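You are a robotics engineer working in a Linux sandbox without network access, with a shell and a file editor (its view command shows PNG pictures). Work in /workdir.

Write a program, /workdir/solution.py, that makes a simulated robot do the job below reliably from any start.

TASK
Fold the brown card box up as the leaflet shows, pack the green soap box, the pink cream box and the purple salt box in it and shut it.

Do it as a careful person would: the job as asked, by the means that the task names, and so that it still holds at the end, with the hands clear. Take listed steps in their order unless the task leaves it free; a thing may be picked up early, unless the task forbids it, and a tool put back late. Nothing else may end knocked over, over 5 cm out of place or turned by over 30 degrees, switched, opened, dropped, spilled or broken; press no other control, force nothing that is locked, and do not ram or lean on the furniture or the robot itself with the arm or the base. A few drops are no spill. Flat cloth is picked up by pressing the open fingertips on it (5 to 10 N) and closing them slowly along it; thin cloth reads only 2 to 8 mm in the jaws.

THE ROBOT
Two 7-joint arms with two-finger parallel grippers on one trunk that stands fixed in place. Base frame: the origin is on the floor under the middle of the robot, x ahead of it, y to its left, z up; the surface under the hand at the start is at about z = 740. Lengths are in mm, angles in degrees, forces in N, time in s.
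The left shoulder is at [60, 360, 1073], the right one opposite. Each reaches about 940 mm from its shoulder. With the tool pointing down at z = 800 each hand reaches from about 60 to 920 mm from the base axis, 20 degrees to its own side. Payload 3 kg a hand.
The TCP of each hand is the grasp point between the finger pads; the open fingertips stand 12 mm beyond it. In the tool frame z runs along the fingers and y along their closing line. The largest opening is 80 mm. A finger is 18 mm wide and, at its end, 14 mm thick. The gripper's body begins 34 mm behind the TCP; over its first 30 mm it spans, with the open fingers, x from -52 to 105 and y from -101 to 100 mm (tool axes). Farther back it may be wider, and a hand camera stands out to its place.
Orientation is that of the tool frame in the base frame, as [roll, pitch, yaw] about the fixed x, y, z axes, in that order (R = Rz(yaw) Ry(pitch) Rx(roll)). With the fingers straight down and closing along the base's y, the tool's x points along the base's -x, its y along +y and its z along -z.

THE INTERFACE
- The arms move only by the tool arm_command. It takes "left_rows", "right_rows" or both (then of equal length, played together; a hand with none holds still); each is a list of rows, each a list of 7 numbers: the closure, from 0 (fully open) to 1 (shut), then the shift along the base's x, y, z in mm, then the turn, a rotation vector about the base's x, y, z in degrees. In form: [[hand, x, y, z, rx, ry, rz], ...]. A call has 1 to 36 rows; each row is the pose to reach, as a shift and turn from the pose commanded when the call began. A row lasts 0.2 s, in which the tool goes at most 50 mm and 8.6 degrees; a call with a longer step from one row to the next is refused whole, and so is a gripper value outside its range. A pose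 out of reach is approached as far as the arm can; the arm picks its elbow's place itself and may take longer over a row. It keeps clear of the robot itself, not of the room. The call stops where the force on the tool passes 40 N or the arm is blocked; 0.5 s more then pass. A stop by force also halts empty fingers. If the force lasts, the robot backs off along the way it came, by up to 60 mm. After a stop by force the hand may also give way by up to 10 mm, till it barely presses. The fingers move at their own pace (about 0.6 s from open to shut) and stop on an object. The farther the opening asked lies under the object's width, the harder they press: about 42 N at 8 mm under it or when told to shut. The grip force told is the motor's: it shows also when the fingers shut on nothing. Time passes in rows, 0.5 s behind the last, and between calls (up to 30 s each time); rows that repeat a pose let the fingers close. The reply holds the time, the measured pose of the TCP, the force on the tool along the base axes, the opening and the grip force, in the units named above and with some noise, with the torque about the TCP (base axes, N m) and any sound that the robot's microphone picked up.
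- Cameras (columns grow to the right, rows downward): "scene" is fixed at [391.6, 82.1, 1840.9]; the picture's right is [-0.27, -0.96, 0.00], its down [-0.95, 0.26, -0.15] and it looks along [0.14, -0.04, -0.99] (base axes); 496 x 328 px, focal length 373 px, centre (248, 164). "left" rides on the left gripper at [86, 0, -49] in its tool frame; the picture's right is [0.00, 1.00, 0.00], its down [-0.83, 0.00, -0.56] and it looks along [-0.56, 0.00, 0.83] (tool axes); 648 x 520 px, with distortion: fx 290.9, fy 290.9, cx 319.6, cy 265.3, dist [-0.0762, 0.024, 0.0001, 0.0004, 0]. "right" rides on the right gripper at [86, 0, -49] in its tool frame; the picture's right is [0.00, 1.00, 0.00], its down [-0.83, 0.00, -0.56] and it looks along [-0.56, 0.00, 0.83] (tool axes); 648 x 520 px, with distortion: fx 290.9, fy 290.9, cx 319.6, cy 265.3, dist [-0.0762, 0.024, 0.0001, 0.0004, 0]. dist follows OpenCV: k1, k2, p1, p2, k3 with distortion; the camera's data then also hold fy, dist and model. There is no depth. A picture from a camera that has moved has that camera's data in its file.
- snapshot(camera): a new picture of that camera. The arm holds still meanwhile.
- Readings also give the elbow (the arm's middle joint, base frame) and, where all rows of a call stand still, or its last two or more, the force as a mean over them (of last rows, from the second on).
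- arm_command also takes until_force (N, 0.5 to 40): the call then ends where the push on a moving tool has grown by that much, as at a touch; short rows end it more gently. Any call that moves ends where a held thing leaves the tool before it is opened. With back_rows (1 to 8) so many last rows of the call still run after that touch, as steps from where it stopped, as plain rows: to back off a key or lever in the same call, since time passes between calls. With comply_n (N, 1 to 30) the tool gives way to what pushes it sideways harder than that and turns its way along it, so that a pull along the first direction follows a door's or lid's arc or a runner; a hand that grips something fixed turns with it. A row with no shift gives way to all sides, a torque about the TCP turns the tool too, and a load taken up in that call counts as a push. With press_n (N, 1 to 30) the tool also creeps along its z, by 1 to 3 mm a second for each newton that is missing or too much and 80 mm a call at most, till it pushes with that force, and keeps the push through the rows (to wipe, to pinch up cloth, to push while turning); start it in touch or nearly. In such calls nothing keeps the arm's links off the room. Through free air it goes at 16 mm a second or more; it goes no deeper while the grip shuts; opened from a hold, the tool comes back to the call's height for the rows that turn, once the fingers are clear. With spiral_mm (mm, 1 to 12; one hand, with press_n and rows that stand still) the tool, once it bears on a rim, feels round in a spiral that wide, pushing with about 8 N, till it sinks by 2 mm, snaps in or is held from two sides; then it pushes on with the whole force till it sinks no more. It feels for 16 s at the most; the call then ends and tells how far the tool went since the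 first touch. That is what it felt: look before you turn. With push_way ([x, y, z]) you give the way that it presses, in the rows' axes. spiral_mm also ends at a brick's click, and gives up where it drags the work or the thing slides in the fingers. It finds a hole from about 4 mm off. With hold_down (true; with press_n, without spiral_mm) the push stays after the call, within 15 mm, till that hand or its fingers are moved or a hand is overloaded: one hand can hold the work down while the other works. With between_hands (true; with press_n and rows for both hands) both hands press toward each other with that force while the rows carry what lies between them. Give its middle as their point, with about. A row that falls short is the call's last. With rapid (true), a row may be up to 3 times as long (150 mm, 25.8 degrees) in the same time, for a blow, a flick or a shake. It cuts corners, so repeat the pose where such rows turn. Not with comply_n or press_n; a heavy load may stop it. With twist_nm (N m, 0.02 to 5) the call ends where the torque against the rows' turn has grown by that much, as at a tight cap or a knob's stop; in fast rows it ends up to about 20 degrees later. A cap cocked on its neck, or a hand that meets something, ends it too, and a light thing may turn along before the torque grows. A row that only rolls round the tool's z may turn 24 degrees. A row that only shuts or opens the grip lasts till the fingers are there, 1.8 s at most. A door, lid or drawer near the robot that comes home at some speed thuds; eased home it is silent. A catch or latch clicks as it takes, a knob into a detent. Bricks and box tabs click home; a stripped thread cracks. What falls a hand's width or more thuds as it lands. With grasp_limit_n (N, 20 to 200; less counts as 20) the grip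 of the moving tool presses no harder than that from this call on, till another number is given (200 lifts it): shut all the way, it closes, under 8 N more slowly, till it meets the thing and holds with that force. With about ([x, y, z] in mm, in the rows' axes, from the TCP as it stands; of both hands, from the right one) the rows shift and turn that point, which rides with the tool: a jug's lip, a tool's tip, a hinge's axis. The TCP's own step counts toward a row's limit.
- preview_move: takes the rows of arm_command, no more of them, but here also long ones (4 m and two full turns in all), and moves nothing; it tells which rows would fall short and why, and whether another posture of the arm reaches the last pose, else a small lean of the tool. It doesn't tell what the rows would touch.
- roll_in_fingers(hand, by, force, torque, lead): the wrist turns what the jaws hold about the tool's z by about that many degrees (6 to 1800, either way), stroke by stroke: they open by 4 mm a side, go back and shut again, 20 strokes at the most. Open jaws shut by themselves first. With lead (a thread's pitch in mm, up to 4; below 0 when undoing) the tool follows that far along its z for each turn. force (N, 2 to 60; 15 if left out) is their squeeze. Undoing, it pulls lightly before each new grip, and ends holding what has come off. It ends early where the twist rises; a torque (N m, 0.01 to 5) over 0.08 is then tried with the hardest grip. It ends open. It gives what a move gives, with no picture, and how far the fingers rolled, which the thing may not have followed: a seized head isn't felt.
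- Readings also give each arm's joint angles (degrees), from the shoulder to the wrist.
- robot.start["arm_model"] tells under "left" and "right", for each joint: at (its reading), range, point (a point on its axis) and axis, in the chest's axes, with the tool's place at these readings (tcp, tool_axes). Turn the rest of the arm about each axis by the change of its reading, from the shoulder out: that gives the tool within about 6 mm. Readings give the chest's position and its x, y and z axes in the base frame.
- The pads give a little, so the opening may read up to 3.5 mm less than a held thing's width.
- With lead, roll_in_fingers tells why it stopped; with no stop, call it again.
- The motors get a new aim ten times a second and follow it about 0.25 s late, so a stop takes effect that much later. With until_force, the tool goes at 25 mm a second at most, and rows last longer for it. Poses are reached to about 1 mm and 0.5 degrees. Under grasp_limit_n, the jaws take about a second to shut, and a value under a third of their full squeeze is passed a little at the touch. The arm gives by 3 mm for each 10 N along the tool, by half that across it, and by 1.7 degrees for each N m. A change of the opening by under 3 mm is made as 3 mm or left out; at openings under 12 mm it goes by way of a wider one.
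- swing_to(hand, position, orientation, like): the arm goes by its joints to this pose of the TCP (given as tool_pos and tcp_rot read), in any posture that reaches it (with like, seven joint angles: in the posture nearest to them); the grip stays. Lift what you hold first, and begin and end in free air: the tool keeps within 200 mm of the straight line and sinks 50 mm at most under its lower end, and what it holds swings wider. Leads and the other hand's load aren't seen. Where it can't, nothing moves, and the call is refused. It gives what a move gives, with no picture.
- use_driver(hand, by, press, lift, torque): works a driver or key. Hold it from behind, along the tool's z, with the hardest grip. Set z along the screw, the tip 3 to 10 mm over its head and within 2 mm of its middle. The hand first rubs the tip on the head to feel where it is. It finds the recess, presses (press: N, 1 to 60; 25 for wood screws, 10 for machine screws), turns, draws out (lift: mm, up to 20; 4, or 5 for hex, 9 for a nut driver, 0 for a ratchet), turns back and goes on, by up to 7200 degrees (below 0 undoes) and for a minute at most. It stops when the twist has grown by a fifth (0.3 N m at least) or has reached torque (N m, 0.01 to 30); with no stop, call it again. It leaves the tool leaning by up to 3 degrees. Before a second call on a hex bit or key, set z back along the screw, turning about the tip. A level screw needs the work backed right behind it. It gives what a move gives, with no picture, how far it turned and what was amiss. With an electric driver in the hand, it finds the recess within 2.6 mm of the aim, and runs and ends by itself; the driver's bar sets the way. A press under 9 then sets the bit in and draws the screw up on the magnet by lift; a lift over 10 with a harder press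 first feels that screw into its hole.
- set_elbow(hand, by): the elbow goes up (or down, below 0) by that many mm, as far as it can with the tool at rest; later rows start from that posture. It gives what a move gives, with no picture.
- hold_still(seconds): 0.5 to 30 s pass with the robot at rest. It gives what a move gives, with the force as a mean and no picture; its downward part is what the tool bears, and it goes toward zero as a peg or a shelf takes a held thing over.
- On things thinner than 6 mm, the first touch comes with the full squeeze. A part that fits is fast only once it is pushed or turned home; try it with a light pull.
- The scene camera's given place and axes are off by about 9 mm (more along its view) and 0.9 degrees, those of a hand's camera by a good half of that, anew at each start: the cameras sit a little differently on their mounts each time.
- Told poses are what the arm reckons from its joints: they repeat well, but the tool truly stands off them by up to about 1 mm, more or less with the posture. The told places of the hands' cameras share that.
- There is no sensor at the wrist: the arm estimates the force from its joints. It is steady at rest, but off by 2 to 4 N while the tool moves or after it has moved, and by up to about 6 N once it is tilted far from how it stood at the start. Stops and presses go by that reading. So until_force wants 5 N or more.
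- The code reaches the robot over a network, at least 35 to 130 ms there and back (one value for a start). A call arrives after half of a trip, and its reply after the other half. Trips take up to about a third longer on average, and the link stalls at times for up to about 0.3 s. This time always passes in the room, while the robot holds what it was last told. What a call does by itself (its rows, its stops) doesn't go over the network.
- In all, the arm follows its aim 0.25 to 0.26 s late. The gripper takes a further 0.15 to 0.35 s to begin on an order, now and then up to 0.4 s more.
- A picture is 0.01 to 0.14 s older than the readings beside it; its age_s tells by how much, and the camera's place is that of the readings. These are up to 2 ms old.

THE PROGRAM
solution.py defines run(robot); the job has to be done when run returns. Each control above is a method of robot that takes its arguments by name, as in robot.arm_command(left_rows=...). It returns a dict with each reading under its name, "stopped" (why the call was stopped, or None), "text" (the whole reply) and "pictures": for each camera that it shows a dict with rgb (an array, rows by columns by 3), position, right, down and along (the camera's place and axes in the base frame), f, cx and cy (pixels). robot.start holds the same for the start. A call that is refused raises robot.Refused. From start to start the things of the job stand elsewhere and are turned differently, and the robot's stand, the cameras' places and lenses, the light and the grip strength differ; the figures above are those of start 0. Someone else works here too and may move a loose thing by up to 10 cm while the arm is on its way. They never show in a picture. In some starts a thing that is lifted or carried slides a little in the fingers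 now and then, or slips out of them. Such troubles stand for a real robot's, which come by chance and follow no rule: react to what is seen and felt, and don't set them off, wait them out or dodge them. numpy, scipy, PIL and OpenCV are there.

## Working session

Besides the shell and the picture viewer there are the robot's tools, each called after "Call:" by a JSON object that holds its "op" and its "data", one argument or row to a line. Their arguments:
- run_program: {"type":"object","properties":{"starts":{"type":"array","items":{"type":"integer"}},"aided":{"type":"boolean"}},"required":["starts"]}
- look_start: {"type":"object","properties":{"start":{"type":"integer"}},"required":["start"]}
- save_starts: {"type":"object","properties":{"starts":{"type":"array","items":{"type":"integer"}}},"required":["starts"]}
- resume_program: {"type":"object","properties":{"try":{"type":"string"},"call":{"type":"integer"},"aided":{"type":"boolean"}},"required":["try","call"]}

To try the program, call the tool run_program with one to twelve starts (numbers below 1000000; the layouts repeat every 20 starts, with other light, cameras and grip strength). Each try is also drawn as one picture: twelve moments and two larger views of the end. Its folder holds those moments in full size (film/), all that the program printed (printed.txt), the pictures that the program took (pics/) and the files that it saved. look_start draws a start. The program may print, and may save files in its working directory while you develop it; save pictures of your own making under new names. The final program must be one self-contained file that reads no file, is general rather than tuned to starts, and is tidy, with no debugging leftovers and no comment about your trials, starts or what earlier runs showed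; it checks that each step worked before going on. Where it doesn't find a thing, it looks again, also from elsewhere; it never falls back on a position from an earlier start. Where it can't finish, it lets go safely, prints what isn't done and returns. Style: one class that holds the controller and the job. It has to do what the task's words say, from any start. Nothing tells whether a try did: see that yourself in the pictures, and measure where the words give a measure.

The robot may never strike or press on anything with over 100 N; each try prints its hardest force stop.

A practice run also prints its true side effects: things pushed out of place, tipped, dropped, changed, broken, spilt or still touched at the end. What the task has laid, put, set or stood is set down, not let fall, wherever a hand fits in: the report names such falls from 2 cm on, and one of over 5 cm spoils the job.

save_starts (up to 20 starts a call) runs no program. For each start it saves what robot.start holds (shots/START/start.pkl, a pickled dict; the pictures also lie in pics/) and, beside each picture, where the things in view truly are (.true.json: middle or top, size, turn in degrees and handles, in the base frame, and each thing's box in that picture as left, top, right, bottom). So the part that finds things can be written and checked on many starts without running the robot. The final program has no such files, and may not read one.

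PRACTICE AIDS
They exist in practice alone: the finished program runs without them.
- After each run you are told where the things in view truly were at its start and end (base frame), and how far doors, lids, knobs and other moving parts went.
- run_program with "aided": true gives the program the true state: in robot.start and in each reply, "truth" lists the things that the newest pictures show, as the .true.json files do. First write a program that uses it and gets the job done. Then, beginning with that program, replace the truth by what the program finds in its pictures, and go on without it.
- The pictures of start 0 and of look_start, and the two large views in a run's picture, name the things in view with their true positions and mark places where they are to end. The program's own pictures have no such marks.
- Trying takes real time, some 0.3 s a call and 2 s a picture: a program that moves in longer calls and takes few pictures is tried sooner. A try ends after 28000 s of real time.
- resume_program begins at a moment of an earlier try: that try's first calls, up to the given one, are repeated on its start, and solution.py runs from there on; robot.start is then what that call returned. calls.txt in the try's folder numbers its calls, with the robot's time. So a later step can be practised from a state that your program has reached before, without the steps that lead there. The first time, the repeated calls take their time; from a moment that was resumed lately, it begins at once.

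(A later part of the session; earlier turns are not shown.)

View /tmp/end_left.png

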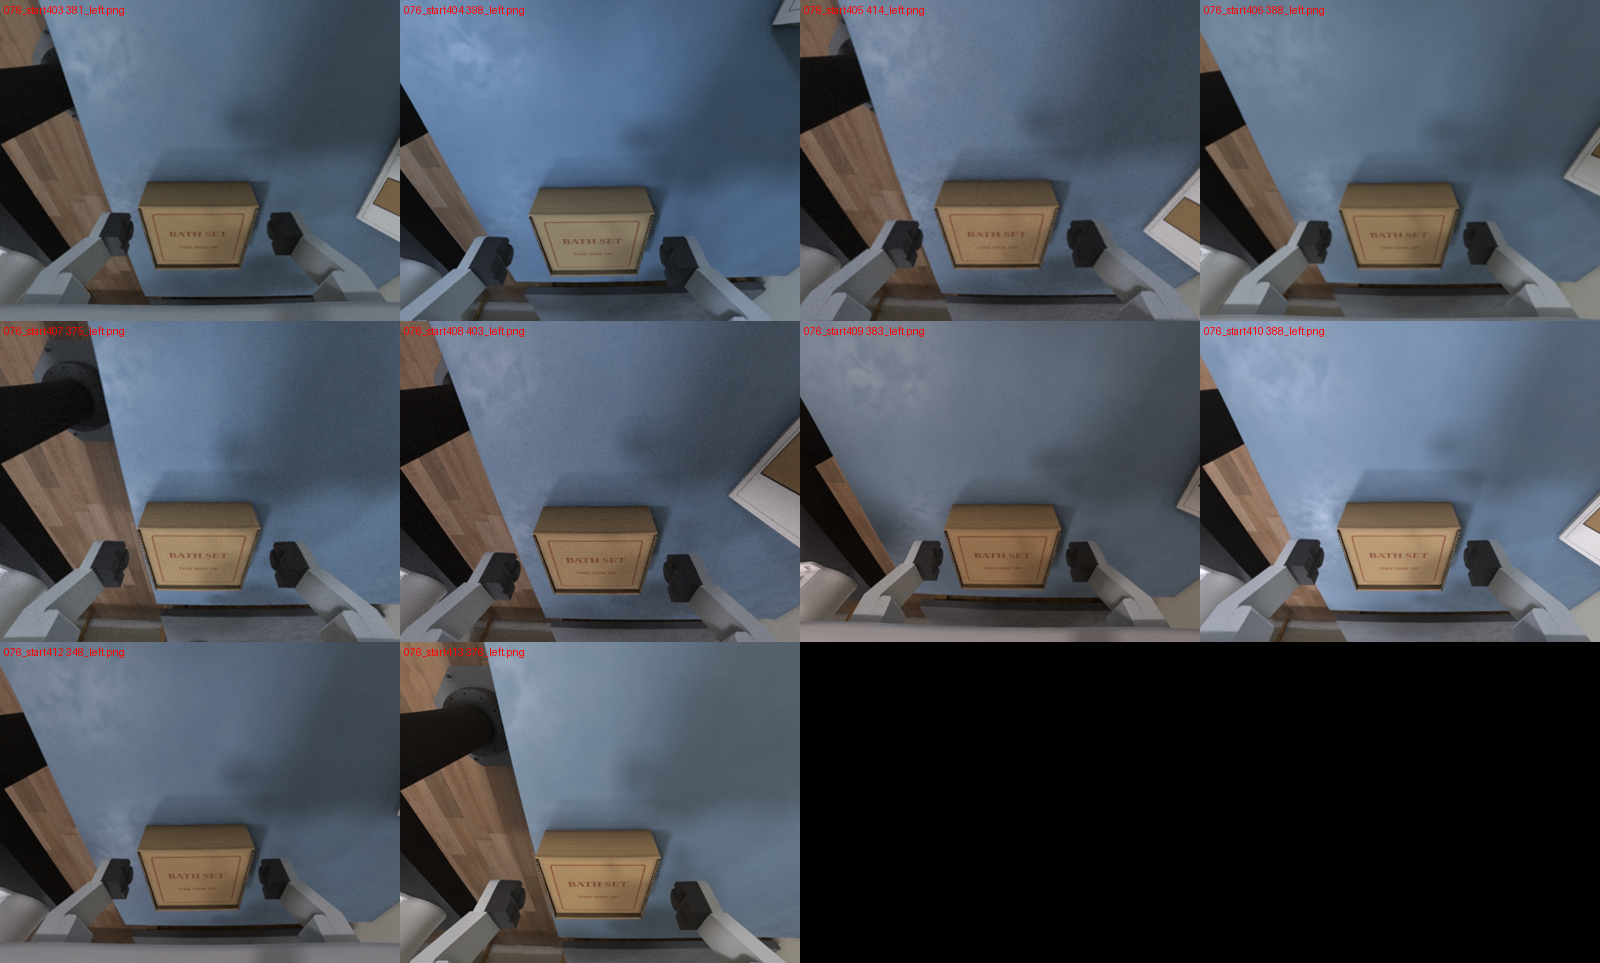

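View /tmp/end_right2.png

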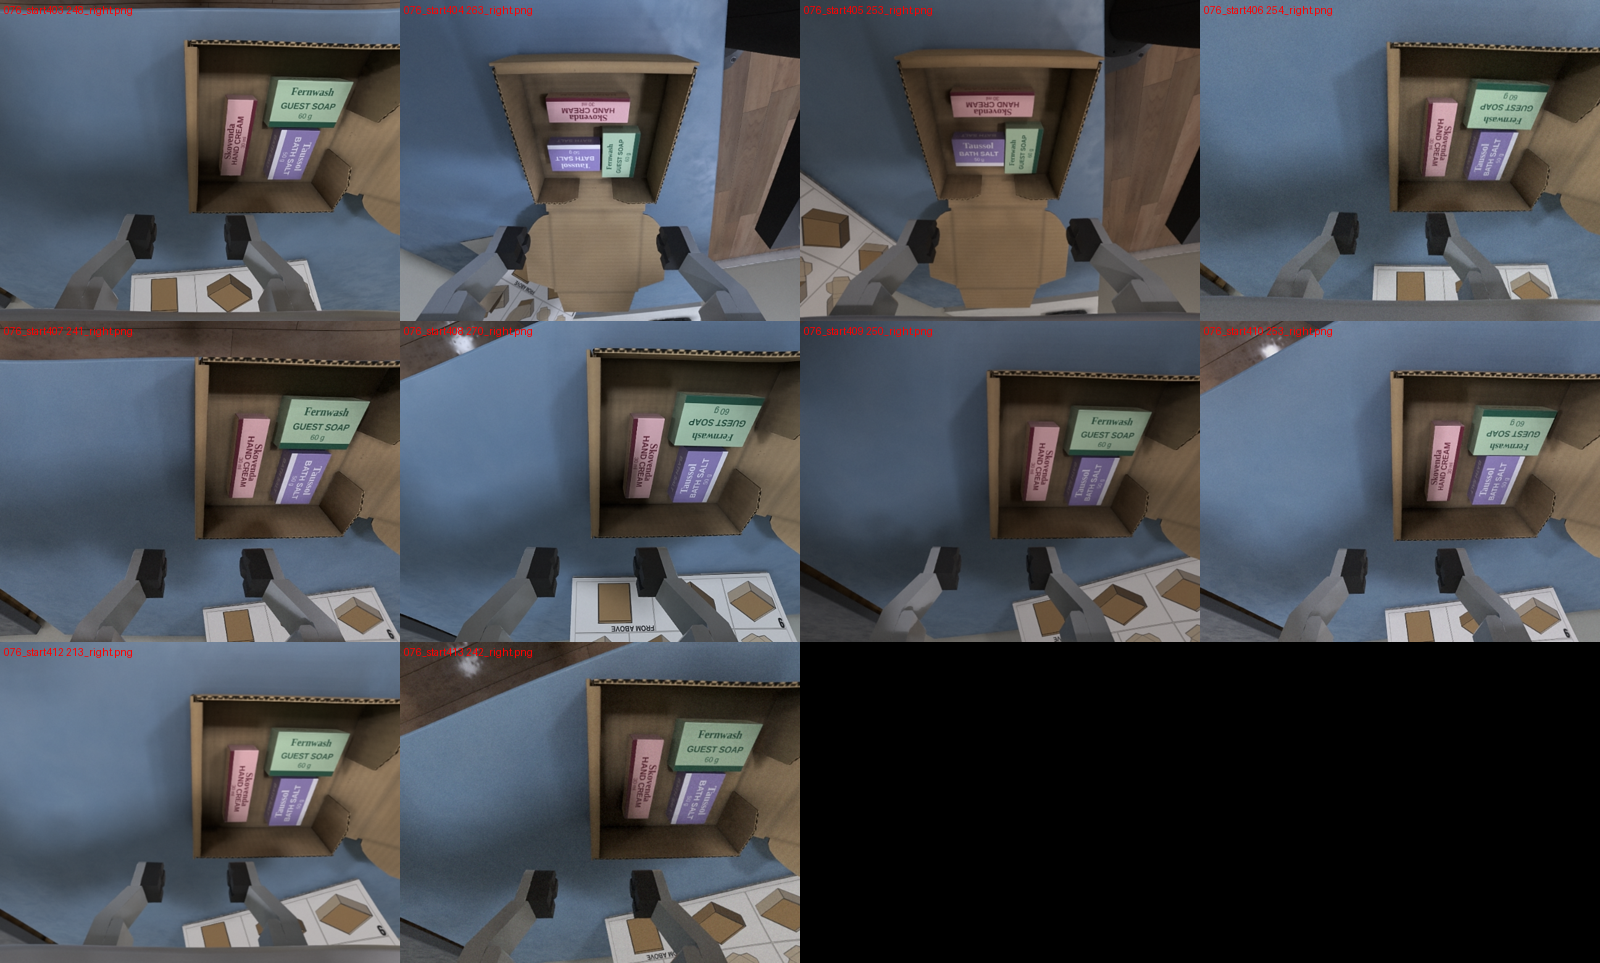

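View /workdir/runs/076_start409/film.png

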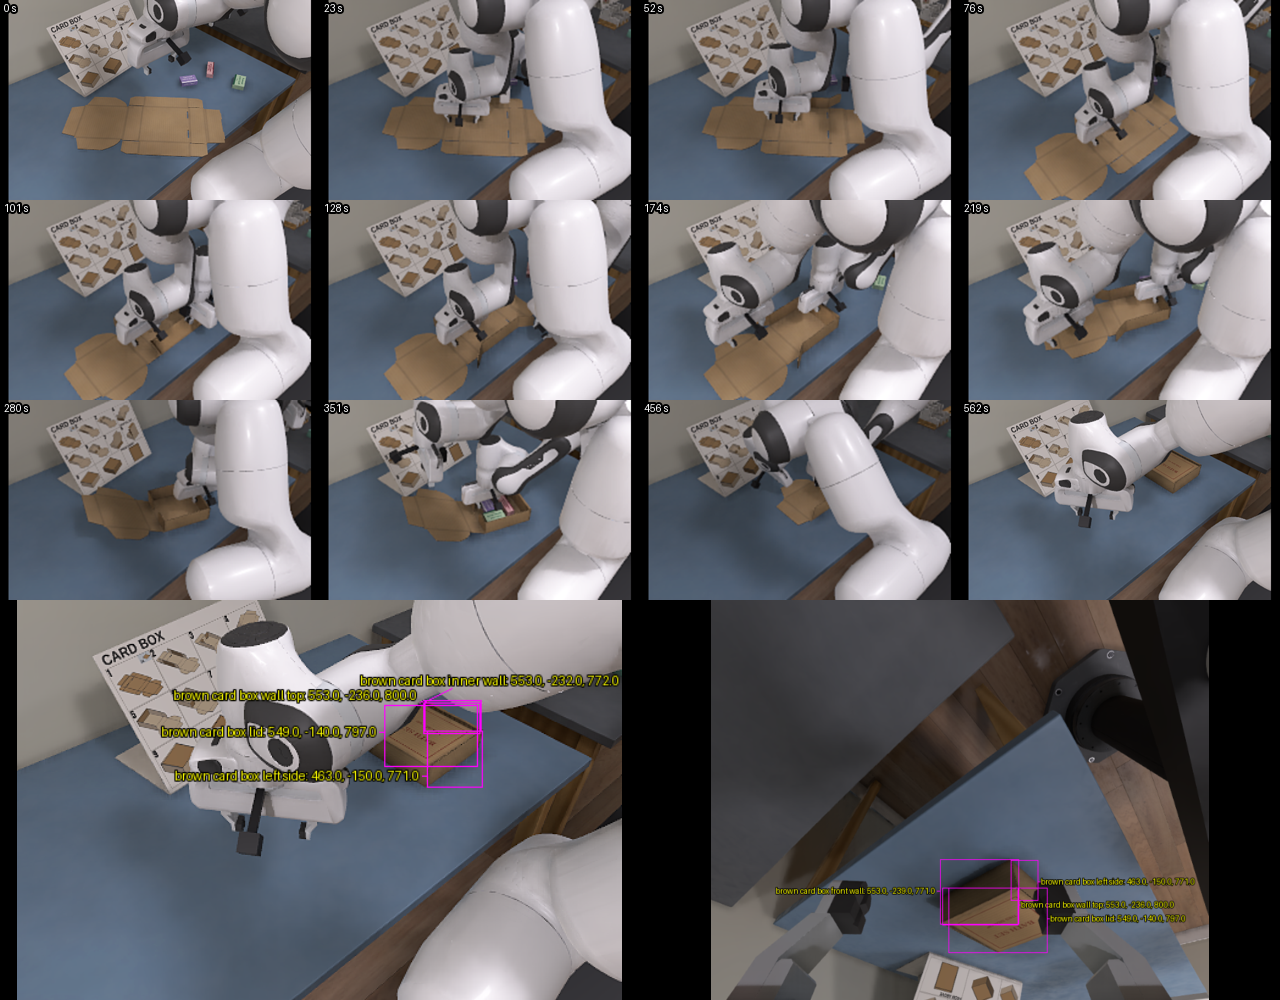

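```bash
cd /workdir && sed -n 905,922p solution.py; echo ---; grep -n -i -E "truth|open\(|pickle|imwrite|\.save|start [0-9]|trial|debug|TODO|run [0-9]" solution.py; echo "--- prints"; grep -n "print(" solution.py; echo "--- defs"; grep -n -E "^(class|def) " solution.py; cmp solution.py runs/076_start409/solution.py && cmp solution.py runs/075_start400/solution.py && echo "same file as tried"; python -m pyflakes solution.py 2>&1 | head
```

```text
            return [self.at_front(y, z, 0, 0, gap)] * rows

        self.go(RIGHT, *astride(37, 20, 3, y=-83), *astride(37, 30, 3, y=-79), step=8)
        self.go(RIGHT, *astride(19, 30, y=-79), step=8)
        self.go(RIGHT, *astride(19, 0, 6))
        for stroke in range(12):  # the tabs scrape over the base, a little farther with each squeeze
            if self.opening(RIGHT) > 10:
                self.go(RIGHT, *astride(19, self.opening(RIGHT) + 1, 3))
                self.go(RIGHT, *astride(19 + stroke % 3, 0, 4))
        for gap, z in ((7, 8), (10.5, 6), (6, 4), (9.5, 3), (7, 2)):
            if self.clicks < 2:
                self.go(RIGHT, *astride(17, 15, 2), *astride(17, gap, 5), *astride(z, gap, 2), step=4.5)
                self.go(RIGHT, *astride(z, 15, 3), *astride(3, 15, 2), step=3)
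        if self.clicks < 2:
            raise RuntimeError("the tabs did not click home")
        self.go(RIGHT, *astride(17, 15), *astride(17, 0, 4))

    def fold_front(self):
---
--- prints
1052:            print(f"{CARTONS[kind][0]}: {trouble}")
1259:                print(f"Trouble trying to {name}: {trouble}.")
1274:                print("Not done:", ", ".join([name, *[later for later, _ in steps]]) + ".")
1277:            print("The box is folded, packed and shut.")
--- defs
28:def vec(*values):
32:def sin(angle):
36:def cos(angle):
40:def spin(angle):
44:def attitude(angles):
48:def both_halves(half):
99:def station(hands, supported, yaws, best, nearest=0):
128:class BoxPacker:
1282:def run(robot):
same file as tried
python3.13: No module named pyflakes
```

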